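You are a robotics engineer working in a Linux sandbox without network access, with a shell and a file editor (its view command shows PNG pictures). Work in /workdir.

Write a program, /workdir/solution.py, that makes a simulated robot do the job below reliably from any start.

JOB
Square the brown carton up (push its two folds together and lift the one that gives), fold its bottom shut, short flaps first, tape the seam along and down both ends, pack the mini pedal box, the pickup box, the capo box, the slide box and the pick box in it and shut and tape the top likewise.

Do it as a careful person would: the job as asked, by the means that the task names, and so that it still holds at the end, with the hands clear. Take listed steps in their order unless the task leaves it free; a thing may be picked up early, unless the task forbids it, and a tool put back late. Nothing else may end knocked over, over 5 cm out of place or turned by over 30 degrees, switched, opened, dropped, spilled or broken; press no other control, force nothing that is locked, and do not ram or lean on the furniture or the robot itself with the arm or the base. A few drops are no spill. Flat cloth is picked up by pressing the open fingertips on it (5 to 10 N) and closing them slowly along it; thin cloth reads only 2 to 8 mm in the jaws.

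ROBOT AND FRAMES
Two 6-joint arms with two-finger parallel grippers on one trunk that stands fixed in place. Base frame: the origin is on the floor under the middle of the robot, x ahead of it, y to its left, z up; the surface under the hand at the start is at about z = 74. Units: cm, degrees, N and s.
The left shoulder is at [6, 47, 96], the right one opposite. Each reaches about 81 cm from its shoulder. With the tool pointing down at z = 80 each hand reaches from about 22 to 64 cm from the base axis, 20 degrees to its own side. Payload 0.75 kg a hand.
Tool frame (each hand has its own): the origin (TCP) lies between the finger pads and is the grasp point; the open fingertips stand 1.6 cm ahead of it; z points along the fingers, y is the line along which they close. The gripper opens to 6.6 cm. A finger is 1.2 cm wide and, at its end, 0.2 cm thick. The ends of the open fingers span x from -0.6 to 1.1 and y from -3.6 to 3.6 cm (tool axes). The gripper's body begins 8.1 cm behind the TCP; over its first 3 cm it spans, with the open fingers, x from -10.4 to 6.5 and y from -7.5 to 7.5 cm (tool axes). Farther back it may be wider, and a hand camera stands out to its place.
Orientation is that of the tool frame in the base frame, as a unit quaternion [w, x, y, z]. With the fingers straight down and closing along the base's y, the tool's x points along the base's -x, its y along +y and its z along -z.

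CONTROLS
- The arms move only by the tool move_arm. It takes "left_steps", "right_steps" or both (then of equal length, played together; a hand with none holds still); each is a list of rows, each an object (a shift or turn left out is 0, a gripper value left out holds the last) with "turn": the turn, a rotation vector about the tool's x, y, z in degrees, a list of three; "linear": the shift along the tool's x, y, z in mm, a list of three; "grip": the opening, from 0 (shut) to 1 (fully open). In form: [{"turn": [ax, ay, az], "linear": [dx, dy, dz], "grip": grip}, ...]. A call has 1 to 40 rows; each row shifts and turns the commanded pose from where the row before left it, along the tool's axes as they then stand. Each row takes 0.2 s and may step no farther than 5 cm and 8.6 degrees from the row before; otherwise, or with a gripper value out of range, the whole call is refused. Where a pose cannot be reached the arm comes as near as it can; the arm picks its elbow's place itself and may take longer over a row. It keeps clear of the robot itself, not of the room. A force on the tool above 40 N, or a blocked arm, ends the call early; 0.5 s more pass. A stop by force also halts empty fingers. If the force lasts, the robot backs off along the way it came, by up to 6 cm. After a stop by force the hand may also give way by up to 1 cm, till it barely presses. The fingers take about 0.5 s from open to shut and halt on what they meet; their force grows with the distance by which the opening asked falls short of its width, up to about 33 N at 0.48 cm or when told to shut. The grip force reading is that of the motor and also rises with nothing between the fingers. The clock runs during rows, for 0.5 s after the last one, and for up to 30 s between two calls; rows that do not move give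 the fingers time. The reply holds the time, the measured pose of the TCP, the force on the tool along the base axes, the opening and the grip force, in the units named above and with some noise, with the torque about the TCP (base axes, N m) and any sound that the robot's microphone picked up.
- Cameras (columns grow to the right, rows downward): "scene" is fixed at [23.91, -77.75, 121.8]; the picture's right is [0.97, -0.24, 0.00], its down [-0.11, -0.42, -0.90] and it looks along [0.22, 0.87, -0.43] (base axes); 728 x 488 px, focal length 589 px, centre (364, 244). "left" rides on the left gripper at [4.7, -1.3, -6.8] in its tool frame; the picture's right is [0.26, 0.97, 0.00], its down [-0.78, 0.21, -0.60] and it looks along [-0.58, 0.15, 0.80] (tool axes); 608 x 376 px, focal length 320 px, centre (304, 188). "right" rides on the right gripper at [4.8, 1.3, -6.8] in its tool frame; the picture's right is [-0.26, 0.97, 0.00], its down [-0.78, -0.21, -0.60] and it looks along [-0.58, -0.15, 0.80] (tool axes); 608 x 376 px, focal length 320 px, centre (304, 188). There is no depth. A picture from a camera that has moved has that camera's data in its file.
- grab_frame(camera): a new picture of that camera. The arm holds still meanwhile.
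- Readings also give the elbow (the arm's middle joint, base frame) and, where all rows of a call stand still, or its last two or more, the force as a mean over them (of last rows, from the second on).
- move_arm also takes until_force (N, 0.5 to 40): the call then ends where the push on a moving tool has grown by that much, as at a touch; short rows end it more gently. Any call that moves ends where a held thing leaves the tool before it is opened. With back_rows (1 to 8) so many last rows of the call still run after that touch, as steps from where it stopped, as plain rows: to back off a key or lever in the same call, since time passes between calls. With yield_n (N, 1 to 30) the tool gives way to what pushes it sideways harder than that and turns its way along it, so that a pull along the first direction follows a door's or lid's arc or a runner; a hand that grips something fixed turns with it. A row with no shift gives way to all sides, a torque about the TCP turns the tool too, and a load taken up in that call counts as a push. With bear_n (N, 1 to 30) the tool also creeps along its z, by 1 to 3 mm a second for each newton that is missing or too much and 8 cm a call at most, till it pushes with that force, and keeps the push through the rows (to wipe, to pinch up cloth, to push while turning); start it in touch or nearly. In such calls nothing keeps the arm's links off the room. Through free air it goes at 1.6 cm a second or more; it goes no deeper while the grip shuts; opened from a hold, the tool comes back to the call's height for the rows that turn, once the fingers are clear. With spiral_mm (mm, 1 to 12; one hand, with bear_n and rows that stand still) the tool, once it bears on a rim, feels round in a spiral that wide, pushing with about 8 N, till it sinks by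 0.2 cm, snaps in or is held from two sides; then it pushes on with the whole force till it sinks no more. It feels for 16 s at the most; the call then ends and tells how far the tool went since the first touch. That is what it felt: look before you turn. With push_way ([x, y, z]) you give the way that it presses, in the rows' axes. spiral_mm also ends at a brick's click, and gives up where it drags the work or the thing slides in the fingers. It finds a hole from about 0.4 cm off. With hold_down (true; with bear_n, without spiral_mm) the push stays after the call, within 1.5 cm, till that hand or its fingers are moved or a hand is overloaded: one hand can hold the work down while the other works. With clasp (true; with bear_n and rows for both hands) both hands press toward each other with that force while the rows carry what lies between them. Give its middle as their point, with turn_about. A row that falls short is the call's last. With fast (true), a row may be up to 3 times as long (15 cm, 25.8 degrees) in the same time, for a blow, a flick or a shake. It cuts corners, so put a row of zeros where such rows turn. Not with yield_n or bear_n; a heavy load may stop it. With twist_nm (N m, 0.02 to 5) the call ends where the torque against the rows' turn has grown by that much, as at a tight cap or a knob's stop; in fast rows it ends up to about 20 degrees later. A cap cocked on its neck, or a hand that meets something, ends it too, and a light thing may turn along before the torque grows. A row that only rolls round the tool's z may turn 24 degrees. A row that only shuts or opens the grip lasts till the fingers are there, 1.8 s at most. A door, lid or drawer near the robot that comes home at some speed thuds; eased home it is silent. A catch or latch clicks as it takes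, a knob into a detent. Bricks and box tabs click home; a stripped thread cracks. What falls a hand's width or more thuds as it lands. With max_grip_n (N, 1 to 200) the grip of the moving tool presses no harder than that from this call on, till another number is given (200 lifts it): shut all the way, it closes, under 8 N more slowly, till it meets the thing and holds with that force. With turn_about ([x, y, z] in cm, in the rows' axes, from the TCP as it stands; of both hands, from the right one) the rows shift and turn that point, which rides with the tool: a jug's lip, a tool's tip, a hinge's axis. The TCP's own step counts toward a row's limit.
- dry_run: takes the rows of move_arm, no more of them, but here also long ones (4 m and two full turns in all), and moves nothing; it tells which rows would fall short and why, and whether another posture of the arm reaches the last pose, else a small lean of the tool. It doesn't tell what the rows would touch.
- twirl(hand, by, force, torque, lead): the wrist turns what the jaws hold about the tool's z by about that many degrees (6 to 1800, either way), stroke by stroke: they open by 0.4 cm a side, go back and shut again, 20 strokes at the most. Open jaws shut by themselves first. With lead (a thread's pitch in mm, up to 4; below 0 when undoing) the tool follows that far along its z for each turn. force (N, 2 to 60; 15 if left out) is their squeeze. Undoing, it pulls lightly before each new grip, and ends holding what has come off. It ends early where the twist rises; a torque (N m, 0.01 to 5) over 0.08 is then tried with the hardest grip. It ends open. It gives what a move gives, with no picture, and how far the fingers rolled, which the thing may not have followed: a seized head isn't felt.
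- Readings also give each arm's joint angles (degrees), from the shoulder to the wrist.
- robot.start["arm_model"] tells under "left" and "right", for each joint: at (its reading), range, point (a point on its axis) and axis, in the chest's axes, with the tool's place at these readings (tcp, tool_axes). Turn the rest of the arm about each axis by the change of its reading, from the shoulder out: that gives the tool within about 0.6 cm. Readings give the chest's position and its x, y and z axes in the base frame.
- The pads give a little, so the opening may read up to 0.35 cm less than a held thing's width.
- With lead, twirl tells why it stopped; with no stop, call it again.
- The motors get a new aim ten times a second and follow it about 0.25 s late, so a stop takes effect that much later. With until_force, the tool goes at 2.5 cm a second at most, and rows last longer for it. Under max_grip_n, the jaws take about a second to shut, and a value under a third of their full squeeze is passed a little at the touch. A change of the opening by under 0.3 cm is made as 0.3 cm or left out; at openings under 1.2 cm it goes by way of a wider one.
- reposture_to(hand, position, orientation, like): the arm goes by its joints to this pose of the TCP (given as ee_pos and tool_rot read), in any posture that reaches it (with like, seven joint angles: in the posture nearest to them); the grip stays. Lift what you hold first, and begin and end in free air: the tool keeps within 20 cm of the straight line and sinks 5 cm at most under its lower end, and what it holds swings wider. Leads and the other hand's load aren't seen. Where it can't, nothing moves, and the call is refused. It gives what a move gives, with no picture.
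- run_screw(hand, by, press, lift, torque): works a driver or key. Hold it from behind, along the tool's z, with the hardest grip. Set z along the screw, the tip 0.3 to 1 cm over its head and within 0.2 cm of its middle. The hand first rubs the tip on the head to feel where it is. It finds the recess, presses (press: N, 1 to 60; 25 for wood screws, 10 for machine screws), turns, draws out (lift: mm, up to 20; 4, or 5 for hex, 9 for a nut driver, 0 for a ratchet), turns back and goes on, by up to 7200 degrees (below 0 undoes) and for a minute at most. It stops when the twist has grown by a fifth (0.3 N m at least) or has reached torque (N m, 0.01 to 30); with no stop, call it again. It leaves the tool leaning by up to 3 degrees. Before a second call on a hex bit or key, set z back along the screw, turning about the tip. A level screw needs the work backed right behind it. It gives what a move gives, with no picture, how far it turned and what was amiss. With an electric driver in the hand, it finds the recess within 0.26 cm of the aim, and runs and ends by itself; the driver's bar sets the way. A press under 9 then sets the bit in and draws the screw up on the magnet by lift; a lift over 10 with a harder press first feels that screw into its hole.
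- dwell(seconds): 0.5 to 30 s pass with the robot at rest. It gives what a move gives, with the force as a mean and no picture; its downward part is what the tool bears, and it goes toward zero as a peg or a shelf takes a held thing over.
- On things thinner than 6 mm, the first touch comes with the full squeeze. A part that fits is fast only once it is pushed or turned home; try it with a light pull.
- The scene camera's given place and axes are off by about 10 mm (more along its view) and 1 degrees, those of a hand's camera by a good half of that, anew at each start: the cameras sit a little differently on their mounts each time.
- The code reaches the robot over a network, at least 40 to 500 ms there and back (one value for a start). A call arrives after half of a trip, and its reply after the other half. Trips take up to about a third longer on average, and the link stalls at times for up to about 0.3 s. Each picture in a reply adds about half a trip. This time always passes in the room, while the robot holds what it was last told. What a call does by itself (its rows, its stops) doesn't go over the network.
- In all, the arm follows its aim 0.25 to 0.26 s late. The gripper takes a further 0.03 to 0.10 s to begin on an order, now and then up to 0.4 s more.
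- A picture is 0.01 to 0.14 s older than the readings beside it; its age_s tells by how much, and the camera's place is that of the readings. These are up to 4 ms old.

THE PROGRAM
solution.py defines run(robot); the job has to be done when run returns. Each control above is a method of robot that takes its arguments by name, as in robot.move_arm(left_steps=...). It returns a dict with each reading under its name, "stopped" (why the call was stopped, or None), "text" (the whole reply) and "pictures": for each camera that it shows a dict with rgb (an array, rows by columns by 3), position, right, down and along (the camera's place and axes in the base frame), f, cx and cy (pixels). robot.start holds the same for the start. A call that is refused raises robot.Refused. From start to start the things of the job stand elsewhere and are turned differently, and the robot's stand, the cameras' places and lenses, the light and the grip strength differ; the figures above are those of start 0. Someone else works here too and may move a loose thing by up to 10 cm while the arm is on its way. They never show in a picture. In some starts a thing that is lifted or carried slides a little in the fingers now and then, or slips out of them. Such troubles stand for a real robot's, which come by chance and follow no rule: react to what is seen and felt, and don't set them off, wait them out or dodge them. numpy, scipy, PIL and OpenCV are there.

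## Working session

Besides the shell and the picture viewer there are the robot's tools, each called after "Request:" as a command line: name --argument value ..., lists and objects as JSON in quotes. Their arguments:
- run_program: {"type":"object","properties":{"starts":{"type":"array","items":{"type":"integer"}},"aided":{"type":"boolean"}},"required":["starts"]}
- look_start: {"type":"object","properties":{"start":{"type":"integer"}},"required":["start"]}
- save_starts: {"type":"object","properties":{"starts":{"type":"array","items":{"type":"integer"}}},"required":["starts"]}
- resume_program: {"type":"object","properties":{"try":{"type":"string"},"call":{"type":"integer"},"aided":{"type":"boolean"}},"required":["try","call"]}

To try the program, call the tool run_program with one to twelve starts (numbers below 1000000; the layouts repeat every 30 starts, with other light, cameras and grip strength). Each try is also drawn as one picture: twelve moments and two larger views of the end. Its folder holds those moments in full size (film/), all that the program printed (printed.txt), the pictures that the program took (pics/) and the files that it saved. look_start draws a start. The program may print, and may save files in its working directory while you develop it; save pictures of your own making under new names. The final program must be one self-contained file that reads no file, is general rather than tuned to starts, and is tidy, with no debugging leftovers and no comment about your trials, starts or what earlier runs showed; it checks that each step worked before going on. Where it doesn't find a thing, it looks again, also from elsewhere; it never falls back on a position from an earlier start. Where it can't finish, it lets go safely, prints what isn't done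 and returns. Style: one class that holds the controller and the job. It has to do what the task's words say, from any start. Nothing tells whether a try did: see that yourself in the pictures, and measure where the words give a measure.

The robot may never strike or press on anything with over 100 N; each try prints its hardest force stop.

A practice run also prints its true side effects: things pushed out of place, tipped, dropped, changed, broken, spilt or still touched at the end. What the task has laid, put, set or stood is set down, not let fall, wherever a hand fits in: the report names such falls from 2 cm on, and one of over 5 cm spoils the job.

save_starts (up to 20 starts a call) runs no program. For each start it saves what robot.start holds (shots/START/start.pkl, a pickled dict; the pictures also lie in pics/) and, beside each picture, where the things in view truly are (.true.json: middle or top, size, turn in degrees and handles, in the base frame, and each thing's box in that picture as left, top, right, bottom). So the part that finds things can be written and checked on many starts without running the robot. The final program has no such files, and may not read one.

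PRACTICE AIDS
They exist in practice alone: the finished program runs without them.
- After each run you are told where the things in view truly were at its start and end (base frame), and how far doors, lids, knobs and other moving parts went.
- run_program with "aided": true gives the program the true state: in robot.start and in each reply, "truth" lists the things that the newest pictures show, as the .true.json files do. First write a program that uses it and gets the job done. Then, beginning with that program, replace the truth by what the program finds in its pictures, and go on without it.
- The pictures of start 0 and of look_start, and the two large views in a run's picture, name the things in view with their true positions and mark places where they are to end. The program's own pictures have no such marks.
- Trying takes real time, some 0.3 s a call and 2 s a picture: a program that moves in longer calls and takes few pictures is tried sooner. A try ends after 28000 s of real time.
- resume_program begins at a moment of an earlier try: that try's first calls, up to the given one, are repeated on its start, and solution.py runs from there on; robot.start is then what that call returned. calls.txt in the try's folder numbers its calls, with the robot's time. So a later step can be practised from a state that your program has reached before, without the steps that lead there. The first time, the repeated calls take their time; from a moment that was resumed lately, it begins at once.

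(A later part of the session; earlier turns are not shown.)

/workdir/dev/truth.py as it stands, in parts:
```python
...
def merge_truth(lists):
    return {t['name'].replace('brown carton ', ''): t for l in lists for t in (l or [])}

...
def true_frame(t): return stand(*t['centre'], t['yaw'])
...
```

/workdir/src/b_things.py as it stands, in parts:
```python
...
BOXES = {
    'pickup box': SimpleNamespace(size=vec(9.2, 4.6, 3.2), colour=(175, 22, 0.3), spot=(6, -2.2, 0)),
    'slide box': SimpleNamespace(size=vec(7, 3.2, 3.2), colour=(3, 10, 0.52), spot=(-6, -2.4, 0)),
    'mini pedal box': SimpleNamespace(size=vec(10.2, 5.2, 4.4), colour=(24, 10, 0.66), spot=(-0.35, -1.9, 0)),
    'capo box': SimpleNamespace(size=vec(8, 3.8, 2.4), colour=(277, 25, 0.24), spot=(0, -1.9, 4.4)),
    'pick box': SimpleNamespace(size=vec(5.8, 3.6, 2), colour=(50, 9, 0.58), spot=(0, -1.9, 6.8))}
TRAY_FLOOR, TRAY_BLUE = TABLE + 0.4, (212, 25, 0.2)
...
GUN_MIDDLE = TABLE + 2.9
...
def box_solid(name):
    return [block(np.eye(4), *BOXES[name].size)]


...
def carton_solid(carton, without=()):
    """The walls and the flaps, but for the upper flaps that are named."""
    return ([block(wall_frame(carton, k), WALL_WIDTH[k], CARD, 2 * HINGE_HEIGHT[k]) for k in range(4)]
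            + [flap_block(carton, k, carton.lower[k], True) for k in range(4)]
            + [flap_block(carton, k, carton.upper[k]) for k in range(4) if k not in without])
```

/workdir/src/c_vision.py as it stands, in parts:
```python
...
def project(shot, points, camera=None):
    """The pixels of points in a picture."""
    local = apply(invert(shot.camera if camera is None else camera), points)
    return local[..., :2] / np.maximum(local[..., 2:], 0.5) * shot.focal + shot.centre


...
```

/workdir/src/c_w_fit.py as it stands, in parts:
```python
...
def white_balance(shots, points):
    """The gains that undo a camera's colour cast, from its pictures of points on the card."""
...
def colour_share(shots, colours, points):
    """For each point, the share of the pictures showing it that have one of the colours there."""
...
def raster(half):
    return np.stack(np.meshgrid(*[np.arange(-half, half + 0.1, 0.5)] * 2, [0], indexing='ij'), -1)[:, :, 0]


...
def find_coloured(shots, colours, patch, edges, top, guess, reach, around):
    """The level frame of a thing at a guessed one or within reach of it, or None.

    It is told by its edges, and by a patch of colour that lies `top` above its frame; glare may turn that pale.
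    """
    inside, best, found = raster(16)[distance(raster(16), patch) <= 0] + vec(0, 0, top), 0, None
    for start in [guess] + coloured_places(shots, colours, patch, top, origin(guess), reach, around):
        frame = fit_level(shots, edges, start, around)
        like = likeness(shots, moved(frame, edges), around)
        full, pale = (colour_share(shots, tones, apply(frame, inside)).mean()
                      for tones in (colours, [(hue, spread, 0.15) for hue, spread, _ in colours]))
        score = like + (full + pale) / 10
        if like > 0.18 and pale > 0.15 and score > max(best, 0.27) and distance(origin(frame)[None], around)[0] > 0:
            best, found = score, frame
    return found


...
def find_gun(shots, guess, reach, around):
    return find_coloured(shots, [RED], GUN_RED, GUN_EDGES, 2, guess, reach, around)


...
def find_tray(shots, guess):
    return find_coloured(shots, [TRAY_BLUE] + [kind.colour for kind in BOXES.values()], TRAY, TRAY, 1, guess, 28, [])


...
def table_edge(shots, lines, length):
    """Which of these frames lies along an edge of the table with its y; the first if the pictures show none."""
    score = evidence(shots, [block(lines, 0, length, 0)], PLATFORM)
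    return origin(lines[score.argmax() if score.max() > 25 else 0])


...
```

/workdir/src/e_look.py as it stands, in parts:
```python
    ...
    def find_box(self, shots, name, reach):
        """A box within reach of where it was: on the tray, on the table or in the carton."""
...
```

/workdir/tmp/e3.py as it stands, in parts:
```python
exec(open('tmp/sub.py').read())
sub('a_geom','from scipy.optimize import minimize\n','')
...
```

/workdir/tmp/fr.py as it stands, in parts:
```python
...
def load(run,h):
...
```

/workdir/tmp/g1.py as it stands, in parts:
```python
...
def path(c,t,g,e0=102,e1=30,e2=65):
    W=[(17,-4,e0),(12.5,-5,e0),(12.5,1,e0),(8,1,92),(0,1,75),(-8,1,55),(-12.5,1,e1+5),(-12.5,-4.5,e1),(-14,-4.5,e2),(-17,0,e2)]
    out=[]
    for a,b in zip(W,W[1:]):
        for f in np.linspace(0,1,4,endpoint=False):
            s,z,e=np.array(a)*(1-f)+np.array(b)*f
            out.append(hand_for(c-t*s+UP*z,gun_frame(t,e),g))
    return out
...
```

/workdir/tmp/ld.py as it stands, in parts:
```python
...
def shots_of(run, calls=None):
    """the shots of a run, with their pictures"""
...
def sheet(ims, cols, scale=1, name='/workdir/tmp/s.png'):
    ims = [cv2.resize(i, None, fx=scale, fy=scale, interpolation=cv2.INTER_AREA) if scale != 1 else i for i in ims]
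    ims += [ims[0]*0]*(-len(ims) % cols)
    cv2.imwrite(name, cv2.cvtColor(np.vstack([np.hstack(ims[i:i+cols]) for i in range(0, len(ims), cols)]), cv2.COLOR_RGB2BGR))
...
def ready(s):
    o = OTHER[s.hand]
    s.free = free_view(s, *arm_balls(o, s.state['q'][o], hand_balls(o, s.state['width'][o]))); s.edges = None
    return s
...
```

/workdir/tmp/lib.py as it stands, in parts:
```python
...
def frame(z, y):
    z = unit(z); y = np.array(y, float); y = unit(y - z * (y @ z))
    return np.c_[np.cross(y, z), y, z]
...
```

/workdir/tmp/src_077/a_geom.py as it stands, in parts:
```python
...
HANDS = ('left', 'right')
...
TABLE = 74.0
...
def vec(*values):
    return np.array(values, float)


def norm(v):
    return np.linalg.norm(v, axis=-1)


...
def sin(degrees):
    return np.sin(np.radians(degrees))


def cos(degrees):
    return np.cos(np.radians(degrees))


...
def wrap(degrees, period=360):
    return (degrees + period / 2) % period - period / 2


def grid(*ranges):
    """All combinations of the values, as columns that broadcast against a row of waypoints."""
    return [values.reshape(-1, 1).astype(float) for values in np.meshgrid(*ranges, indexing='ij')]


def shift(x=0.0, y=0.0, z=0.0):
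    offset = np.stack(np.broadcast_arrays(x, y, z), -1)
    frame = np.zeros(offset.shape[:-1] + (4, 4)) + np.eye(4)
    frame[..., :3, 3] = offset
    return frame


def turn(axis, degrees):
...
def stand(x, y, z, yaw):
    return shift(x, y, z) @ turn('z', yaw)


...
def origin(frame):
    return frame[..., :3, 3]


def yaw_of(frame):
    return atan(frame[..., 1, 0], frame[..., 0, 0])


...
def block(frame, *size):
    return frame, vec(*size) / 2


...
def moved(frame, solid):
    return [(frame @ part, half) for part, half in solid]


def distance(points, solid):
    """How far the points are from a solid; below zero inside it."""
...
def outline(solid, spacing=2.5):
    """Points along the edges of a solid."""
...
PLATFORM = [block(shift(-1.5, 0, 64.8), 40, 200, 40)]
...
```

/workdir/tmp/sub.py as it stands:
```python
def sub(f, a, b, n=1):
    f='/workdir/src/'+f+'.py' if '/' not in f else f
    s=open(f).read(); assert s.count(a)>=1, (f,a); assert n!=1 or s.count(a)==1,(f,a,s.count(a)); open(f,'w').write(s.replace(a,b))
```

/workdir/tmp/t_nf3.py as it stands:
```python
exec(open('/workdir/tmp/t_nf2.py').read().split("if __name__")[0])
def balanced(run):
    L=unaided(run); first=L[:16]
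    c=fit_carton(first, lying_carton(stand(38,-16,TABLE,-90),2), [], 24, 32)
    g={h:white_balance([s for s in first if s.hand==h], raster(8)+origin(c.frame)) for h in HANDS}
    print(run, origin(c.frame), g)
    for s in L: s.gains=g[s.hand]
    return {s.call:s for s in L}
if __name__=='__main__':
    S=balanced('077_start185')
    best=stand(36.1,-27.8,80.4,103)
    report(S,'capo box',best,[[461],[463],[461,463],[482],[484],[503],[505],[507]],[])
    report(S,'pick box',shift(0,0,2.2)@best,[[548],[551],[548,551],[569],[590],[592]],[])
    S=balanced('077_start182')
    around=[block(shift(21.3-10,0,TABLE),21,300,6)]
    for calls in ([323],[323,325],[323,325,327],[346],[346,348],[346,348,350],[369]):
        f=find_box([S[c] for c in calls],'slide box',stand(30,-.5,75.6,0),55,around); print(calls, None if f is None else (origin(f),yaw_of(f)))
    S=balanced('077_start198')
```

```bash
cd /workdir && cat > tmp/t_nf5.py <<'E'
exec(open('/workdir/tmp/ld.py').read())
import os,time
cases=[]; cache_file='/workdir/tmp/nf_cases.pkl'
if os.path.exists(cache_file): cases=pickle.load(open(cache_file,'rb'))
else:
  rng=np.random.default_rng(0)
  for d in sorted(glob.glob('/workdir/runs/07[15]_start*')):
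    run=os.path.basename(d)
    try: L=shots_of(run)
    except Exception as e: print(run,e); continue
    c=[s for s in L if s.state['carton'] is not None][0].state['carton']
    for s in L[:16]: ready(s)
    g={h:white_balance([s for s in L[:16] if s.hand==h], raster(8)+origin(c.frame)) for h in HANDS}
    for s in L:
        name={'pickup':'pickup box','slide':'slide box','pedal':'mini pedal box','capo':'capo box','pick':'pick box'}.get(s.step)
        if not name or s.state['load'] is not None: continue
        T=merge_truth([s.truth])
        if name not in T or T[name]['tilt']>3: continue
        f=s.state['boxes'][name]; t=true_frame(T[name])
        if norm(origin(f)-origin(t))>2 or not 30<norm(origin(s.camera)-origin(t))<45: continue
        px=project(s,origin(t)[None])[0]
        if abs(px[0]-304)>40 or t[1,3]<-15: continue
        s.gains=g[s.hand]; ready(s)
        a=rng.random()*360; guess=shift(8*cos(a),8*sin(a))@shift(0,0,f[2,3]-t[2,3])@t@turn('z',rng.uniform(-30,30))
        around=carton_solid(s.state['carton'])+[p for n,b in s.state['boxes'].items() if n!=name for p in moved(b,box_solid(n))]+PLATFORM
        near=min(table_edge(L[:16], stand(15 + 20 * grid(np.arange(0,1,.005))[0], -15, TABLE, 0)[:, 0], 90)[0],30) if not hasattr(c,'near') else c.near; c.near=near
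        around.append(block(shift(near-10,0,TABLE),21,300,6))
        s.truth=None; cases.append((run,s,name,guess,t,around))
  pickle.dump(cases,open(cache_file,'wb'))
print(len(cases))
def test(label):
    t0=time.time(); bad=[]; wrong=[]
    for run,s,name,guess,t,around in cases:
        f=find_box([s],name,guess,55,around)
        if f is None: bad.append((run[9:],s.call,name[:6]))
        elif norm((origin(f)-origin(t))[:2])>1.3 or abs(wrap(yaw_of(f)-yaw_of(t),180))>5: wrong.append((run[9:],s.call,name[:6],round(norm((origin(f)-origin(t))[:2]),1),round(wrap(yaw_of(f)-yaw_of(t),180))))
    print(label,'missed',len(bad),bad,'wrong',len(wrong),wrong,'%.0fs'%(time.time()-t0),flush=True)
if __name__=='__main__': test('current')
E
time OMP_NUM_THREADS=1 python3 tmp/t_nf5.py
```

```text
131
current missed 19 [('109', 309, 'slide '), ('109', 337, 'mini p'), ('109', 365, 'capo b'), ('109', 393, 'pick b'), ('94', 255, 'pickup'), ('94', 311, 'mini p'), ('97', 365, 'pick b'), ('114', 294, 'slide '), ('116', 259, 'pickup'), ('116', 289, 'slide '), ('116', 381, 'pick b'), ('117', 269, 'pickup'), ('117', 329, 'mini p'), ('117', 374, 'capo b'), ('117', 404, 'pick b'), ('124', 319, 'pickup'), ('124', 379, 'mini p'), ('124', 409, 'capo b'), ('124', 441, 'pick b')] wrong 0 [] 96s
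real	4m0.816s
user	3m56.232s
sys	0m2.270s
```

```bash
cd /workdir && cat > tmp/t_nf6.py <<'E'
exec(open('/workdir/tmp/t_nf5.py').read().replace("if __name__=='__main__': test('current')",''))
def coloured_places(shots, colours, patch, top, centre, reach, around):
    places, window = raster(reach + 16) + centre, raster(int(norm(outline(patch)).max()) + 3)
    share = np.mean([colour_share(shots, tones, places + vec(0, 0, top)) for tones in (colours, [(h, s, 0.15) for h, s, _ in colours])], 0)
    yaws, fits = np.arange(0, 360, 8), []
    for yaw in yaws:
        gap = distance(window, moved(turn('z', yaw), patch))
        inside, about = gap <= 0, (gap > 0.6) & (gap < 2)
        fits.append(cv2.filter2D(share, -1, inside / inside.sum() - about / about.sum())[32:-32, 32:-32])
    best, yaw, places, found = np.max(fits, 0), yaws[np.argmax(fits, 0)], places[32:-32, 32:-32], []
    best[distance(places, around) <= 0] = 0
    while len(found) < 3 and best.max() > 0.15:
        at = np.unravel_index(best.argmax(), best.shape)
        found.append(stand(*places[at], yaw[at]))
        best[norm(places - places[at]) < 4] = 0
    return found
test('mixed')
ims=[]
for run,s,name,guess,t,around in cases:
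    if (run[9:],s.call) in [('109', 309), ('109', 337), ('109', 365), ('109', 393), ('94', 255), ('94', 311), ('97', 365), ('114', 294), ('116', 259), ('116', 289), ('116', 381), ('117', 269), ('117', 329), ('117', 374), ('117', 404), ('124', 319), ('124', 379), ('124', 409), ('124', 441)]:
        im=tag(s,run[9:])[:260,150:450].copy(); cv2.putText(im,run[9:]+' %d'%s.call,(4,20),0,.6,(0,255,255),2); ims.append(im)
sheet(ims,5,.9)
E
OMP_NUM_THREADS=1 python3 tmp/t_nf6.py
```

```text
131
mixed missed 15 [('109', 337, 'mini p'), ('109', 365, 'capo b'), ('109', 393, 'pick b'), ('94', 255, 'pickup'), ('94', 311, 'mini p'), ('96', 306, 'mini p'), ('97', 365, 'pick b'), ('114', 294, 'slide '), ('117', 329, 'mini p'), ('117', 344, 'mini p'), ('117', 374, 'capo b'), ('124', 319, 'pickup'), ('124', 379, 'mini p'), ('124', 409, 'capo b'), ('124', 441, 'pick b')] wrong 0 [] 110s
```

View /workdir/tmp/s.png

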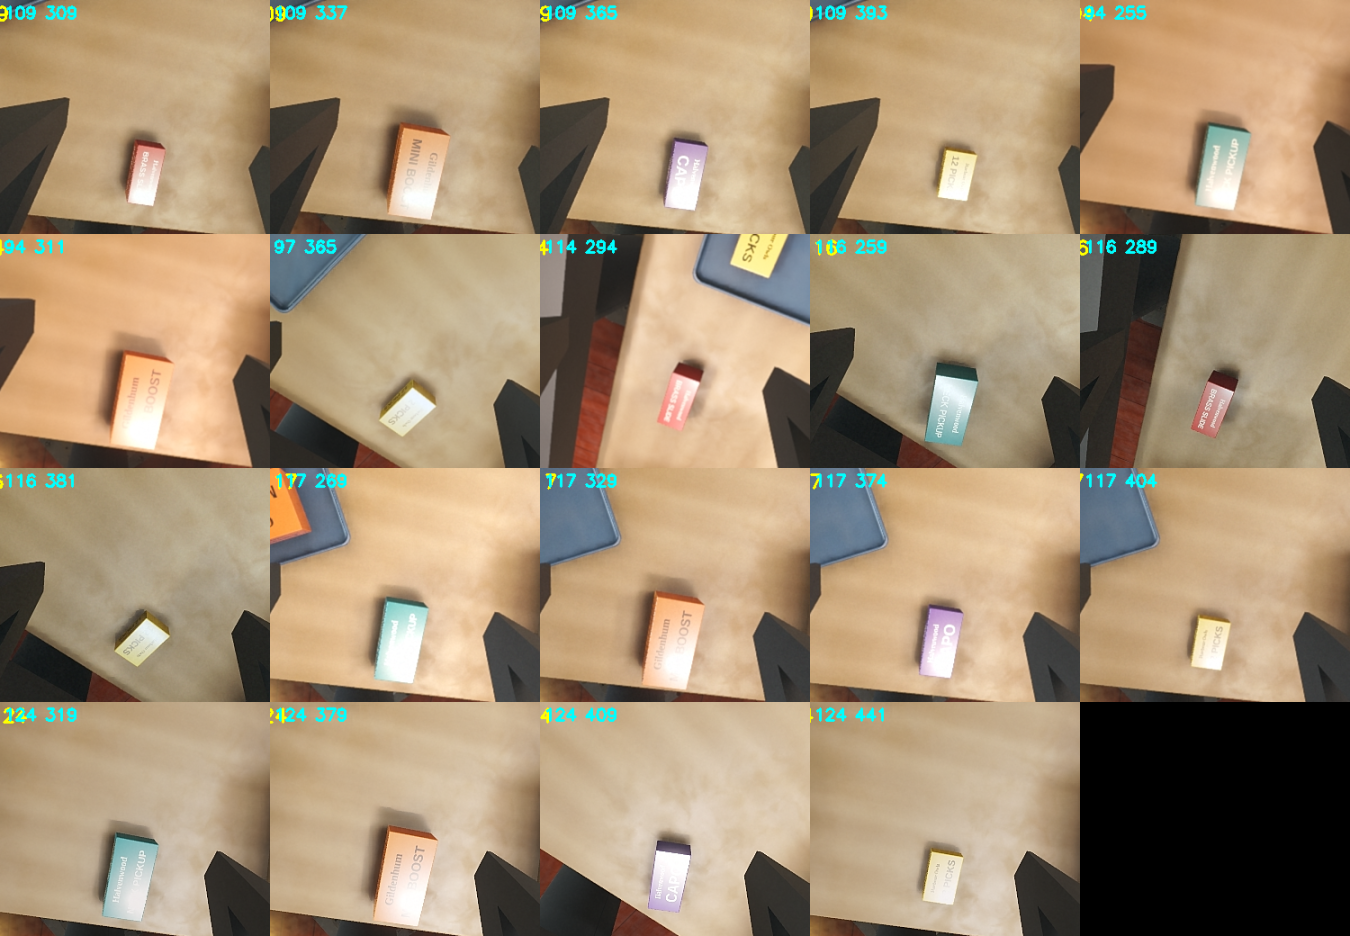

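```bash
cd /workdir && python3 - <<'E'
exec(open('tmp/sub.py').read())
sub('c_w_fit', '''    inside, best, found = raster(16)''', '''    starts = [guess] + [place for views in (shots, shots[-1:])[:len(shots)]
                        for place in coloured_places(views, colours, patch, top, origin(guess), reach, around)]
    inside, best, found = raster(16)''')
sub('c_w_fit', '''    for start in [guess] + coloured_places(shots, colours, patch, top, origin(guess), reach, around):''', '''    for start in starts:''')
sub('c_w_fit', '''    It is told by its edges, and by a patch of colour that lies `top` above its frame; glare may turn that pale.
''', '''    It is told by its edges, and by a patch of colour that lies `top` above its frame. Glare may turn
    that pale in some pictures, so the patch is sought in all of them together and in the newest alone.
''')
E
sed -n '/^def coloured_places/,/^def find_box/p' src/c_w_fit.py; cat > tmp/t_nf7.py <<'E'
exec(open('/workdir/tmp/t_nf3.py').read().split("if __name__=='__main__':\n    S=balanced")[0])
import time
S=balanced('077_start182')
around=[block(shift(21.5-10,0,TABLE),21,300,6)]+PLATFORM
for calls in ([323],[323,325],[323,325,327],[346],[346,348],[346,348,350]):
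    t=time.time(); f=find_box([S[c] for c in calls],'slide box',stand(30,-.5,75.6,0),55,around); print(calls, None if f is None else (origin(f),round(yaw_of(f))), round(time.time()-t,1))
first=list(S.values())[:16]
for name in BOXES:
    t=time.time(); f=find_box(first,name,shift(46,20,TRAY_FLOOR+BOXES[name].size[2]/2),55,around); print(name, origin(f), round(yaw_of(f)), round(time.time()-t,1))
print(origin(find_gun(first,stand(42,-55,GUN_MIDDLE,0),45,[])), origin(find_tray(first,shift(46,20,TABLE))))
E
OMP_NUM_THREADS=1 python3 tmp/t_nf7.py
```

```text
def coloured_places(shots, colours, patch, top, centre, reach, around):
    """The free level frames within reach of a centre where a solid's footprint best fits a patch of colour above them."""
    places, window = raster(reach + 16) + centre, raster(int(norm(outline(patch)).max()) + 3)
    share, yaws, fits = colour_share(shots, colours, places + vec(0, 0, top)), np.arange(0, 360, 8), []
    for yaw in yaws:
        gap = distance(window, moved(turn('z', yaw), patch))
        inside, about = gap <= 0, (gap > 0.6) & (gap < 2)
        fits.append(cv2.filter2D(share, -1, inside / inside.sum() - about / about.sum())[32:-32, 32:-32])
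    best, yaw, places, found = np.max(fits, 0), yaws[np.argmax(fits, 0)], places[32:-32, 32:-32], []
    best[distance(places, around) <= 0] = 0
    while len(found) < 3 and best.max() > 0.15:
        at = np.unravel_index(best.argmax(), best.shape)
        found.append(stand(*places[at], yaw[at]))
        best[norm(places - places[at]) < 4] = 0
    return found


def find_coloured(shots, colours, patch, edges, top, guess, reach, around):
    """The level frame of a thing at a guessed one or within reach of it, or None.

    It is told by its edges, and by a patch of colour that lies `top` above its frame. Glare may turn
    that pale in some pictures, so the patch is sought in all of them together and in the newest alone.
    """
    starts = [guess] + [place for views in (shots, shots[-1:])[:len(shots)]
                        for place in coloured_places(views, colours, patch, top, origin(guess), reach, around)]
    inside, best, found = raster(16)[distance(raster(16), patch) <= 0] + vec(0, 0, top), 0, None
    for start in starts:
        frame = fit_level(shots, edges, start, around)
        like = likeness(shots, moved(frame, edges), around)
        full, pale = (colour_share(shots, tones, apply(frame, inside)).mean()
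                      for tones in (colours, [(hue, spread, 0.15) for hue, spread, _ in colours]))
        score = like + (full + pale) / 10
        if like > 0.18 and pale > 0.15 and score > max(best, 0.27) and distance(origin(frame)[None], around)[0] > 0:
            best, found = score, frame
    return found


def find_box(shots, name, guess, reach, around):
077_start182 [ 40.47 -21.7   74.75] {'left': array([1.06, 1.  , 0.91]), 'right': array([0.99, 1.  , 0.95])}
[323] (array([28.86, -9.35, 75.6 ]), 1) 0.7
[323, 325] None 1.4
[323, 325, 327] (array([28.83, -9.29, 75.6 ]), 3) 1.5
[346] None 0.8
[346, 348] None 1.3
[346, 348, 350] (array([28.84, -9.31, 75.6 ]), 3) 1.6
pickup box [56.31 23.59 76.  ] -38 2.9
slide box [45.73 20.19 76.  ] -40 2.5
mini pedal box [45.3  32.19 76.6 ] -38 3.1
capo box [37.24 26.81 75.6 ] -40 2.7
pick box [53.43 14.06 75.4 ] -37 1.6
[ 42.37 -47.78  76.9 ] [48.28 24.36 74.  ]
```

```bash
cd /workdir && cat fin.sh && ./fin.sh && python3 tmp/unused.py; awk 'length>130' solution.py | head; wc -l solution.py; python3 -c "import solution" && OMP_NUM_THREADS=1 timeout 500 python3 dev/mock.py 16 | tail -3; ./fin.sh; cp solution.py tmp/sol_078.py; rm -rf tmp/src_078; cp -r src tmp/src_078; diff tmp/sol_077.py solution.py
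```

```text
#!/bin/bash
# ./fin.sh : final build (notes stripped)
cd /workdir; cat src/[a-z]_*.py | grep -v '^ *self\.note(' > solution.py; python3 -m py_compile solution.py && grep -n "note" solution.py; python3 -m pyflakes solution.py 2>/dev/null; wc -l solution.py
1123:        """Takes note of a thing that goes with the holding hand, given in the tool's frame."""
1457:        """Takes note of the carton's new state; the packed boxes have gone along with it."""
2320 solution.py
unused def run
unused def __init__
longest line 130 0
2320 solution.py
16 ok turnx4 985s cpu20
1123:        """Takes note of a thing that goes with the holding hand, given in the tool's frame."""
1457:        """Takes note of the carton's new state; the packed boxes have gone along with it."""
2320 solution.py
347a348,349
> # The red, green and blue of the card in a picture that has no colour cast.
> CARD_TINT = vec(1.2, 1, 0.71)
453,454c455,456
<     hue, saturation, value = np.moveaxis(cv2.cvtColor(shot.rgb, cv2.COLOR_RGB2HSV_FULL), -1, 0)
<     return (np.abs(wrap(hue * (360 / 256) - colour[0])) < colour[1]) & (saturation > 255 * colour[2]) & (value > 40)
---
>     hue, saturation, value = np.moveaxis(cv2.cvtColor(np.float32(shot.rgb * shot.gains), cv2.COLOR_RGB2HSV), -1, 0)
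>     return (np.abs(wrap(hue - colour[0])) < colour[1]) & (saturation > colour[2]) & (value > 40)
821a824,834
> def white_balance(shots, points):
>     """The gains that undo a camera's colour cast, from its pictures of points on the card."""
>     seen = [CARD_TINT]
>     for shot in shots:
>         pixels = project(shot, points)
>         rgb = looked_up(np.moveaxis(shot.rgb, -1, 0), pixels[looked_up(shot.free, pixels) > 0], slice(None)).T
>         rgb = rgb[(rgb.min(1) > 30) & (rgb.max(1) < 250)]
>         seen.append(rgb / rgb[:, 1:2])
>     return CARD_TINT / np.median(np.vstack(seen), 0)
> 
> 
849,850c862,863
< def coloured_places(shots, colours, patch, centre, reach):
<     """The level frames within reach of a centre where the footprint of a solid best fits a patch of colour."""
---
> def coloured_places(shots, colours, patch, top, centre, reach, around):
>     """The free level frames within reach of a centre where a solid's footprint best fits a patch of colour above them."""
852c865
<     share, yaws, fits = colour_share(shots, colours, places), np.arange(0, 360, 8), []
---
>     share, yaws, fits = colour_share(shots, colours, places + vec(0, 0, top)), np.arange(0, 360, 8), []
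857a871
>     best[distance(places, around) <= 0] = 0
868c882,883
<     It is told by its edges, and by a patch of colour that lies `top` above its frame; glare may turn that pale.
---
>     It is told by its edges, and by a patch of colour that lies `top` above its frame. Glare may turn
>     that pale in some pictures, so the patch is sought in all of them together and in the newest alone.
870c885,886
<     places = coloured_places(shots, colours, patch, origin(guess @ shift(0, 0, top)), reach)
---
>     starts = [guess] + [place for views in (shots, shots[-1:])[:len(shots)]
>                         for place in coloured_places(views, colours, patch, top, origin(guess), reach, around)]
872c888
<     for start in [guess] + [place @ shift(0, 0, -top) for place in places]:
---
>     for start in starts:
974a991
>         self.gains = {hand: np.ones(3) for hand in HANDS}
1119c1136
<         self.place_shot(shot)
---
>         self.correct(shot)
1124c1141,1143
<     def place_shot(self, shot):
---
>     def correct(self, shot):
>         """Applies to a picture what is known of the errors of its arm and its camera."""
>         shot.gains = self.gains[shot.hand]
1343c1362
<                 self.place_shot(shot)
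---
>                 self.correct(shot)
1345a1365,1371
>     def balance_colours(self, shots):
>         """Finds each camera's colour cast from its pictures of the flat carton."""
>         card = raster(8) + origin(self.carton.frame)
>         self.gains = {hand: white_balance([shot for shot in shots if shot.hand == hand], card) for hand in HANDS}
>         for shot in shots:
>             self.correct(shot)
> 
1354a1381
>         self.balance_colours(shots)
```

Request:
run_program --starts '[196,197,199,200,202,203,205,206,208,209,212,215]'

```text
start 196: the program ran to its end; ended at 1414 s after 586 calls; force stops 0; side effects: none; picture: runs/078_start196/film.png
truly, at the start (base frame, cm): brown carton middle [30.1, -13.0, 74.2], turned -74.0 degrees; mini pedal box middle [35.8, 25.4, 76.6], turned -12.0 degrees; brown carton inside top [25.8, -14.2, 82.3], turned -74.0 degrees; pickup box middle [49.5, 22.5, 76.0], turned -12.0 degrees; capo box middle [31.0, 16.9, 75.6], turned -14.0 degrees; slide box middle [41.6, 14.8, 76.0], turned -14.0 degrees; pick box middle [51.2, 12.8, 75.4], turned -11.0 degrees; brown carton left wall middle [29.2, -10.1, 74.8], turned to 2.0 degrees (shut 90.0, open 0.0); brown carton left top flap middle [37.7, -7.8, 74.8], turned to 0.0 degrees (shut 90.0, open 0.0); brown carton front top flap middle [38.9, -10.6, 74.2], turned to 0.0 degrees (shut 90.0, open 0.0); brown carton left bottom flap middle [20.8, -12.5, 74.8], turned to 0.0 degrees (shut 90.0, open 0.0); brown carton front bottom flap middle [21.3, -15.5, 74.2], turned to 0.0 degrees (shut 90.0, open 0.0); brown carton back wall middle [34.4, -28.4, 75.1], turned to 178.0 degrees (shut 90.0, open 0.0); brown carton back top flap middle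 [43.2, -26.0, 75.1], turned to 0.0 degrees (shut 90.0, open 0.0); brown carton back bottom flap middle [25.6, -30.9, 75.1], turned to 0.0 degrees (shut 90.0, open 0.0); brown carton right wall middle [35.2, -31.3, 74.5], turned to 2.0 degrees (shut 90.0, open 0.0)
truly, at the end (base frame, cm): brown carton middle [41.3, -7.6, 79.2], turned -47.0 degrees; brown carton right top flap middle [40.2, -18.4, 83.9], turned to 90.0 degrees (shut 90.0, open 0.0); brown carton back top flap middle [32.4, -16.1, 84.3], turned to 90.2 degrees (shut 90.0, open 0.0); red tape gun middle [35.9, -49.3, 76.9], turned -22.0 degrees; brown carton right wall middle [43.0, -21.4, 79.2], turned to 89.8 degrees (shut 90.0, open 0.0); brown carton back wall middle [29.4, -18.9, 79.2], turned to 90.2 degrees (shut 90.0, open 0.0); brown carton front top flap middle [38.3, -10.4, 84.3], turned to 90.3 degrees (shut 90.0, open 0.0); brown carton left top flap middle [30.5, -8.0, 83.9], turned to 90.0 degrees (shut 90.0, open 0.0); blue order tray middle [41.9, 19.4, 74.6], turned -102.0 degrees; carton leaflet middle [61.7, -17.2, 87.3], turned -90.0 degrees; brown carton left wall middle [27.7, -5.1, 79.2], turned to 89.8 degrees (shut 90.0, open 0.0)
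truly, parts that move: brown carton left wall turns from 90 (shut) to 0 (open) degrees: 2 at the start, 2 to 135.1 on the way, 89.8 at the end; brown carton left top flap turns from 90 (shut) to 0 (open) degrees: 0 at the start, 0 to 136.7 on the way, 90 at the end; brown carton front top flap turns from 90 (shut) to 0 (open) degrees: 0 at the start, -5.5 to 90.9 on the way, 90.3 at the end; brown carton left bottom flap turns from 90 (shut) to 0 (open) degrees: 0 at the start, 0 to 146.8 on the way, 89.7 at the end; brown carton front bottom flap turns from 90 (shut) to 0 (open) degrees: 0 at the start, 0 to 91.5 on the way, 90 at the end; brown carton back wall turns from 90 (shut) to 0 (open) degrees: 178 at the start, 45 to 178 on the way, 90.2 at the end; brown carton back top flap turns from 90 (shut) to 0 (open) degrees: 0 at the start, -84.7 to 90.9 on the way, 90.2 at the end; brown carton back bottom flap turns from 90 (shut) to 0 (open) degrees: 0 at the start, -6.1 to 91.3 on the way, 90.1 at the end
While trying to pack the slide box: the slide box is not between the fingers.
While trying to pack the capo box: what the right hand held has slipped out.
Moving the carton, as there is no room to hold the carton for taping.
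While trying to tape the top: what the right hand held has slipped out.
The carton is packed and taped shut.

start 197: the program ran to its end; ended at 1286 s after 472 calls; force stops 0; side effects: none; picture: runs/078_start197/film.png
truly, at the start (base frame, cm): brown carton middle [40.0, -9.0, 74.2], turned -90.0 degrees; mini pedal box middle [59.8, 30.9, 76.6], turned -138.0 degrees; brown carton inside top [35.5, -9.0, 82.3], turned -90.0 degrees; pickup box middle [49.4, 21.6, 76.0], turned -138.0 degrees; capo box middle [55.9, 39.8, 75.6], turned -140.0 degrees; slide box middle [47.9, 32.5, 76.0], turned -140.0 degrees; pick box middle [40.6, 26.0, 75.4], turned -137.0 degrees; brown carton left bottom flap middle [31.3, -6.0, 74.8], turned to 0.0 degrees (shut 90.0, open 0.0); brown carton left wall middle [40.0, -6.0, 74.8], turned to 2.0 degrees (shut 90.0, open 0.0); brown carton front bottom flap middle [30.9, -9.0, 74.2], turned to 0.0 degrees (shut 90.0, open 0.0); brown carton left top flap middle [48.7, -6.0, 74.8], turned to 0.0 degrees (shut 90.0, open 0.0); brown carton front top flap middle [49.1, -9.0, 74.2], turned to 0.0 degrees (shut 90.0, open 0.0); brown carton back bottom flap middle [30.9, -25.0, 75.1], turned to 0.0 degrees (shut 90.0, open 0.0); brown carton back wall middle [40.0, -25.0, 75.1], turned to 178.0 degrees (shut 90.0, open 0.0); brown carton right bottom flap middle [31.3, -28.0, 74.5], turned to -0.0 degrees (shut 90.0, open 0.0); brown carton right wall middle [40.0, -28.0, 74.5], turned to 2.0 degrees (shut 90.0, open 0.0)
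truly, at the end (base frame, cm): brown carton middle [33.8, -19.5, 79.2], turned 134.0 degrees; brown carton front top flap middle [36.7, -16.7, 84.3], turned to 90.2 degrees (shut 90.0, open 0.0); brown carton left top flap middle [44.6, -19.0, 83.9], turned to 89.9 degrees (shut 90.0, open 0.0); red tape gun middle [42.4, -45.5, 76.9], turned -15.0 degrees; brown carton left wall middle [47.4, -21.9, 79.2], turned to 90.0 degrees (shut 90.0, open 0.0); brown carton back top flap middle [42.7, -11.0, 84.3], turned to 90.2 degrees (shut 90.0, open 0.0); brown carton right top flap middle [34.8, -8.7, 83.9], turned to 89.9 degrees (shut 90.0, open 0.0); blue order tray middle [51.4, 29.5, 74.6], turned 132.0 degrees; brown carton front bottom flap middle [36.7, -16.7, 74.2], turned to 90.0 degrees (shut 90.0, open 0.0); brown carton back wall middle [45.7, -8.2, 79.2], turned to 90.0 degrees (shut 90.0, open 0.0); brown carton right wall middle [32.0, -5.7, 79.2], turned to 90.0 degrees (shut 90.0, open 0.0)
truly, parts that move: brown carton left bottom flap turns from 90 (shut) to 0 (open) degrees: 0 at the start, 0 to 153.5 on the way, 89.7 at the end; brown carton left wall turns from 90 (shut) to 0 (open) degrees: 2 at the start, 2 to 135 on the way, 90 at the end; brown carton front bottom flap turns from 90 (shut) to 0 (open) degrees: 0 at the start, 0 to 91.6 on the way, 90 at the end; brown carton left top flap turns from 90 (shut) to 0 (open) degrees: 0 at the start, 0 to 136.9 on the way, 89.9 at the end; brown carton front top flap turns from 90 (shut) to 0 (open) degrees: 0 at the start, -84.6 to 90.9 on the way, 90.2 at the end; brown carton back bottom flap turns from 90 (shut) to 0 (open) degrees: 0 at the start, -6.4 to 91.6 on the way, 90 at the end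; brown carton back wall turns from 90 (shut) to 0 (open) degrees: 178 at the start, 45 to 178 on the way, 90 at the end; brown carton right bottom flap turns from 90 (shut) to 0 (open) degrees: -0 at the start, -0 to 143 on the way, 89.7 at the end
The carton is packed and taped shut.

start 199: the program ran to its end; ended at 1257 s after 488 calls; force stops 0; side effects: none; picture: runs/078_start199/film.png
truly, at the start (base frame, cm): mini pedal box middle [52.1, 34.7, 76.6], turned -60.0 degrees; brown carton inside top [34.6, -16.6, 82.3], turned -82.0 degrees; pickup box middle [59.2, 22.7, 76.0], turned -60.0 degrees; capo box middle [42.6, 32.6, 75.6], turned -62.0 degrees; slide box middle [48.1, 23.3, 76.0], turned -62.0 degrees; pick box middle [53.1, 14.9, 75.4], turned -59.0 degrees; blue order tray middle [51.7, 26.2, 74.6], turned -150.0 degrees; brown carton left bottom flap middle [29.9, -14.2, 74.8], turned to 0.0 degrees (shut 90.0, open 0.0); brown carton front bottom flap middle [29.9, -17.2, 74.2], turned to 0.0 degrees (shut 90.0, open 0.0); brown carton left wall middle [38.6, -13.0, 74.8], turned to 2.0 degrees (shut 90.0, open 0.0); brown carton left top flap middle [47.3, -11.9, 74.8], turned to 0.0 degrees (shut 90.0, open 0.0); brown carton front top flap middle [48.0, -14.8, 74.2], turned to 0.0 degrees (shut 90.0, open 0.0); brown carton back bottom flap middle [32.0, -33.1, 75.1], turned to 0.0 degrees (shut 90.0, open 0.0); brown carton back wall middle [41.1, -31.9, 75.1], turned to 178.0 degrees (shut 90.0, open 0.0); brown carton right bottom flap middle [32.8, -36.0, 74.5], turned to -0.0 degrees (shut 90.0, open 0.0); brown carton right wall middle [41.5, -34.9, 74.5], turned to 2.0 degrees (shut 90.0, open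 0.0)
truly, at the end (base frame, cm): brown carton middle [33.5, -19.3, 79.2], turned 134.0 degrees; brown carton front top flap middle [36.5, -16.5, 84.3], turned to 90.1 degrees (shut 90.0, open 0.0); brown carton left top flap middle [44.3, -18.8, 83.9], turned to 90.0 degrees (shut 90.0, open 0.0); brown carton left wall middle [47.2, -21.7, 79.2], turned to 89.6 degrees (shut 90.0, open 0.0); red tape gun middle [48.4, -47.6, 76.9], turned 8.0 degrees; brown carton back top flap middle [42.3, -10.8, 84.3], turned to 90.3 degrees (shut 90.0, open 0.0); brown carton right top flap middle [34.5, -8.5, 83.9], turned to 90.0 degrees (shut 90.0, open 0.0); blue order tray middle [51.7, 26.2, 74.6], turned -150.0 degrees; brown carton front bottom flap middle [36.5, -16.5, 74.2], turned to 90.0 degrees (shut 90.0, open 0.0); brown carton back wall middle [45.3, -7.9, 79.2], turned to 90.4 degrees (shut 90.0, open 0.0); brown carton right wall middle [31.7, -5.6, 79.2], turned to 89.6 degrees (shut 90.0, open 0.0)
truly, parts that move: brown carton left bottom flap turns from 90 (shut) to 0 (open) degrees: 0 at the start, 0 to 152.9 on the way, 89.7 at the end; brown carton front bottom flap turns from 90 (shut) to 0 (open) degrees: 0 at the start, 0 to 90.4 on the way, 90 at the end; brown carton left wall turns from 90 (shut) to 0 (open) degrees: 2 at the start, 2 to 135 on the way, 89.6 at the end; brown carton left top flap turns from 90 (shut) to 0 (open) degrees: 0 at the start, 0 to 136.9 on the way, 90 at the end; brown carton front top flap turns from 90 (shut) to 0 (open) degrees: 0 at the start, -81.3 to 90.9 on the way, 90.1 at the end; brown carton back bottom flap turns from 90 (shut) to 0 (open) degrees: 0 at the start, -8.1 to 90.4 on the way, 90 at the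 end; brown carton back wall turns from 90 (shut) to 0 (open) degrees: 178 at the start, 45 to 178 on the way, 90.4 at the end; brown carton right bottom flap turns from 90 (shut) to 0 (open) degrees: -0 at the start, -0 to 143.5 on the way, 89.7 at the end
While trying to pack the capo box: what the left hand held has slipped out.
The carton is packed and taped shut.

start 200: the program ran to its end; ended at 1228 s after 472 calls; force stops 0; side effects: none; picture: runs/078_start200/film.png
truly, at the start (base frame, cm): brown carton middle [36.5, -13.8, 74.2], turned -88.0 degrees; mini pedal box middle [37.7, 13.5, 76.6], turned 98.0 degrees; brown carton inside top [32.1, -13.9, 82.3], turned -88.0 degrees; pickup box middle [35.8, 27.4, 76.0], turned 98.0 degrees; capo box middle [47.2, 11.8, 75.6], turned 96.0 degrees; slide box middle [45.7, 22.5, 76.0], turned 96.0 degrees; pick box middle [44.4, 32.2, 75.4], turned 99.0 degrees; brown carton left bottom flap middle [27.7, -11.1, 74.8], turned to 0.0 degrees (shut 90.0, open 0.0); brown carton left wall middle [36.4, -10.8, 74.8], turned to 2.0 degrees (shut 90.0, open 0.0); brown carton front bottom flap middle [27.4, -14.1, 74.2], turned to 0.0 degrees (shut 90.0, open 0.0); blue order tray middle [41.3, 21.3, 74.6], turned 8.0 degrees; brown carton left top flap middle [45.1, -10.4, 74.8], turned to 0.0 degrees (shut 90.0, open 0.0); brown carton front top flap middle [45.6, -13.4, 74.2], turned to 0.0 degrees (shut 90.0, open 0.0); brown carton back wall middle [37.1, -29.7, 75.1], turned to 178.0 degrees (shut 90.0, open 0.0); brown carton back bottom flap middle [28.0, -30.1, 75.1], turned to 0.0 degrees (shut 90.0, open 0.0); brown carton right bottom flap middle [28.5, -33.1, 74.5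], turned to -0.0 degrees (shut 90.0, open 0.0)
truly, at the end (base frame, cm): brown carton middle [33.7, -19.8, 79.2], turned 133.0 degrees; brown carton front top flap middle [36.7, -17.0, 84.3], turned to 90.3 degrees (shut 90.0, open 0.0); brown carton left top flap middle [44.5, -19.3, 83.9], turned to 90.0 degrees (shut 90.0, open 0.0); red tape gun middle [44.9, -47.6, 76.9], turned 9.0 degrees; brown carton left wall middle [47.3, -22.2, 79.2], turned to 89.6 degrees (shut 90.0, open 0.0); brown carton back top flap middle [42.6, -11.3, 84.3], turned to 90.3 degrees (shut 90.0, open 0.0); brown carton right top flap middle [34.7, -8.9, 83.9], turned to 90.0 degrees (shut 90.0, open 0.0); blue order tray middle [41.3, 21.3, 74.6], turned 8.0 degrees; brown carton front bottom flap middle [36.7, -17.0, 74.2], turned to 90.0 degrees (shut 90.0, open 0.0); brown carton back wall middle [45.5, -8.5, 79.2], turned to 90.4 degrees (shut 90.0, open 0.0); brown carton right wall middle [31.9, -6.0, 79.2], turned to 89.6 degrees (shut 90.0, open 0.0)
truly, parts that move: brown carton left bottom flap turns from 90 (shut) to 0 (open) degrees: 0 at the start, 0 to 152.9 on the way, 89.7 at the end; brown carton left wall turns from 90 (shut) to 0 (open) degrees: 2 at the start, 2 to 135 on the way, 89.6 at the end; brown carton front bottom flap turns from 90 (shut) to 0 (open) degrees: 0 at the start, 0 to 91.9 on the way, 90 at the end; brown carton left top flap turns from 90 (shut) to 0 (open) degrees: 0 at the start, 0 to 136.9 on the way, 90 at the end; brown carton front top flap turns from 90 (shut) to 0 (open) degrees: 0 at the start, -83 to 91 on the way, 90.3 at the end; brown carton back wall turns from 90 (shut) to 0 (open) degrees: 178 at the start, 45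 to 178 on the way, 90.4 at the end; brown carton back bottom flap turns from 90 (shut) to 0 (open) degrees: 0 at the start, -5.7 to 91.8 on the way, 90 at the end; brown carton right bottom flap turns from 90 (shut) to 0 (open) degrees: -0 at the start, -0 to 142.4 on the way, 89.7 at the end
The carton is packed and taped shut.

start 202: the program ran to its end; ended at 1354 s after 465 calls; force stops 0; side effects: none; picture: runs/078_start202/film.png
truly, at the start (base frame, cm): brown carton middle [38.9, -19.7, 74.2], turned -106.0 degrees; mini pedal box middle [61.2, 15.9, 76.6], turned -124.0 degrees; brown carton inside top [34.6, -18.5, 82.3], turned -106.0 degrees; pickup box middle [53.3, 4.4, 76.0], turned -124.0 degrees; capo box middle [55.3, 23.6, 75.6], turned -126.0 degrees; slide box middle [49.2, 14.7, 76.0], turned -126.0 degrees; pick box middle [43.7, 6.6, 75.4], turned -123.0 degrees; brown carton left bottom flap middle [31.3, -14.4, 74.8], turned to 0.0 degrees (shut 90.0, open 0.0); brown carton front bottom flap middle [30.1, -17.2, 74.2], turned to 0.0 degrees (shut 90.0, open 0.0); brown carton left wall middle [39.7, -16.8, 74.8], turned to 2.0 degrees (shut 90.0, open 0.0); brown carton left top flap middle [48.1, -19.2, 74.8], turned to 0.0 degrees (shut 90.0, open 0.0); brown carton front top flap middle [47.6, -22.2, 74.2], turned to 0.0 degrees (shut 90.0, open 0.0); brown carton back bottom flap middle [25.7, -32.6, 75.1], turned to 0.0 degrees (shut 90.0, open 0.0); blue order tray middle [53.4, 12.6, 74.6], turned 146.0 degrees; brown carton back wall middle [34.5, -35.1, 75.1], turned to 178.0 degrees (shut 90.0, open 0.0); brown carton right bottom flap middle [25.2, -35.6, 74.5], turned to -0.0 degrees (shut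 90.0, open 0.0)
truly, at the end (base frame, cm): brown carton middle [33.8, -18.9, 79.2], turned 135.0 degrees; brown carton front top flap middle [36.7, -16.0, 84.3], turned to 90.2 degrees (shut 90.0, open 0.0); brown carton left top flap middle [44.6, -18.2, 83.9], turned to 90.0 degrees (shut 90.0, open 0.0); brown carton left wall middle [47.5, -21.0, 79.2], turned to 89.7 degrees (shut 90.0, open 0.0); brown carton back top flap middle [42.5, -10.2, 84.3], turned to 90.3 degrees (shut 90.0, open 0.0); brown carton right top flap middle [34.6, -8.0, 83.9], turned to 90.0 degrees (shut 90.0, open 0.0); brown carton front bottom flap middle [36.7, -16.0, 74.2], turned to 90.0 degrees (shut 90.0, open 0.0); carton leaflet middle [66.5, -32.4, 87.3], turned -91.0 degrees; red tape gun middle [41.0, -63.6, 76.9], turned 2.0 degrees; brown carton back wall middle [45.4, -7.3, 79.2], turned to 90.3 degrees (shut 90.0, open 0.0); brown carton right wall middle [31.8, -5.1, 79.2], turned to 89.7 degrees (shut 90.0, open 0.0)
truly, parts that move: brown carton left bottom flap turns from 90 (shut) to 0 (open) degrees: 0 at the start, 0 to 153.2 on the way, 89.7 at the end; brown carton front bottom flap turns from 90 (shut) to 0 (open) degrees: 0 at the start, 0 to 90.7 on the way, 90 at the end; brown carton left wall turns from 90 (shut) to 0 (open) degrees: 2 at the start, 2 to 135.1 on the way, 89.7 at the end; brown carton left top flap turns from 90 (shut) to 0 (open) degrees: 0 at the start, 0 to 136.8 on the way, 90 at the end; brown carton front top flap turns from 90 (shut) to 0 (open) degrees: 0 at the start, -84.5 to 90.9 on the way, 90.2 at the end; brown carton back bottom flap turns from 90 (shut) to 0 (open) degrees: 0 at the start, -5.4 to 90.6 on the way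, 90 at the end; brown carton back wall turns from 90 (shut) to 0 (open) degrees: 178 at the start, 45 to 178 on the way, 90.3 at the end; brown carton right bottom flap turns from 90 (shut) to 0 (open) degrees: -0 at the start, -0 to 143.1 on the way, 89.7 at the end
The carton is packed and taped shut.

start 203: the program ran to its end; ended at 1356 s after 525 calls; force stops 0; side effects: none; picture: runs/078_start203/film.png
truly, at the start (base frame, cm): brown carton middle [35.0, -14.0, 74.2], turned -90.0 degrees; mini pedal box middle [43.4, 16.4, 76.6], turned 149.0 degrees; brown carton inside top [30.5, -14.0, 82.3], turned -90.0 degrees; pickup box middle [31.4, 23.5, 76.0], turned 149.0 degrees; capo box middle [50.7, 22.7, 75.6], turned 147.0 degrees; slide box middle [41.4, 28.3, 76.0], turned 147.0 degrees; pick box middle [33.0, 33.3, 75.4], turned 150.0 degrees; brown carton left wall middle [35.0, -11.0, 74.8], turned to 2.0 degrees (shut 90.0, open 0.0); brown carton left bottom flap middle [26.3, -11.0, 74.8], turned to 0.0 degrees (shut 90.0, open 0.0); brown carton left top flap middle [43.7, -11.0, 74.8], turned to 0.0 degrees (shut 90.0, open 0.0); brown carton front bottom flap middle [25.9, -14.0, 74.2], turned to 0.0 degrees (shut 90.0, open 0.0); brown carton front top flap middle [44.1, -14.0, 74.2], turned to 0.0 degrees (shut 90.0, open 0.0); brown carton back wall middle [35.0, -30.0, 75.1], turned to 178.0 degrees (shut 90.0, open 0.0); brown carton back bottom flap middle [25.9, -30.0, 75.1], turned to 0.0 degrees (shut 90.0, open 0.0); brown carton back top flap middle [44.1, -30.0, 75.1], turned to 0.0 degrees (shut 90.0, open 0.0); carton leaflet middle [63.0, -16.0, 87.3], turned -90.0 degrees
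truly, at the end (base frame, cm): brown carton middle [30.1, -19.9, 79.2], turned 137.0 degrees; brown carton left top flap middle [40.9, -18.8, 83.9], turned to 89.9 degrees (shut 90.0, open 0.0); brown carton front top flap middle [32.9, -16.9, 84.3], turned to 90.2 degrees (shut 90.0, open 0.0); red tape gun middle [37.7, -47.6, 76.9], turned 9.0 degrees; brown carton left wall middle [43.9, -21.5, 79.2], turned to 90.0 degrees (shut 90.0, open 0.0); brown carton back top flap middle [38.5, -10.9, 84.3], turned to 90.2 degrees (shut 90.0, open 0.0); blue order tray middle [39.6, 24.0, 74.6], turned 59.0 degrees; brown carton right top flap middle [30.5, -9.1, 83.9], turned to 89.9 degrees (shut 90.0, open 0.0); brown carton front bottom flap middle [32.9, -16.9, 74.2], turned to 90.0 degrees (shut 90.0, open 0.0); brown carton back wall middle [41.3, -7.9, 79.2], turned to 90.0 degrees (shut 90.0, open 0.0); brown carton right wall middle [27.5, -6.3, 79.2], turned to 90.0 degrees (shut 90.0, open 0.0); carton leaflet middle [63.0, -16.0, 87.3], turned -90.0 degrees
truly, parts that move: brown carton left wall turns from 90 (shut) to 0 (open) degrees: 2 at the start, 2 to 135 on the way, 90 at the end; brown carton left bottom flap turns from 90 (shut) to 0 (open) degrees: 0 at the start, 0 to 153.4 on the way, 89.7 at the end; brown carton left top flap turns from 90 (shut) to 0 (open) degrees: 0 at the start, 0 to 136.9 on the way, 89.9 at the end; brown carton front bottom flap turns from 90 (shut) to 0 (open) degrees: 0 at the start, 0 to 90.7 on the way, 90 at the end; brown carton front top flap turns from 90 (shut) to 0 (open) degrees: 0 at the start, -85.7 to 90.9 on the way, 90.2 at the end; brown carton back wall turns from 90 (shut) to 0 (open) degrees: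 178 at the start, 45 to 178 on the way, 90 at the end; brown carton back bottom flap turns from 90 (shut) to 0 (open) degrees: 0 at the start, -5.4 to 90.9 on the way, 90 at the end; brown carton back top flap turns from 90 (shut) to 0 (open) degrees: 0 at the start, -4.7 to 90.9 on the way, 90.2 at the end
While trying to pack the pick box: the pick box is not between the fingers.
Moving the carton, as there is no room to hold the carton for taping.
The carton is packed and taped shut.

start 205: the program ran to its end; ended at 1441 s after 590 calls; force stops 0; side effects: none; picture: runs/078_start205/film.png
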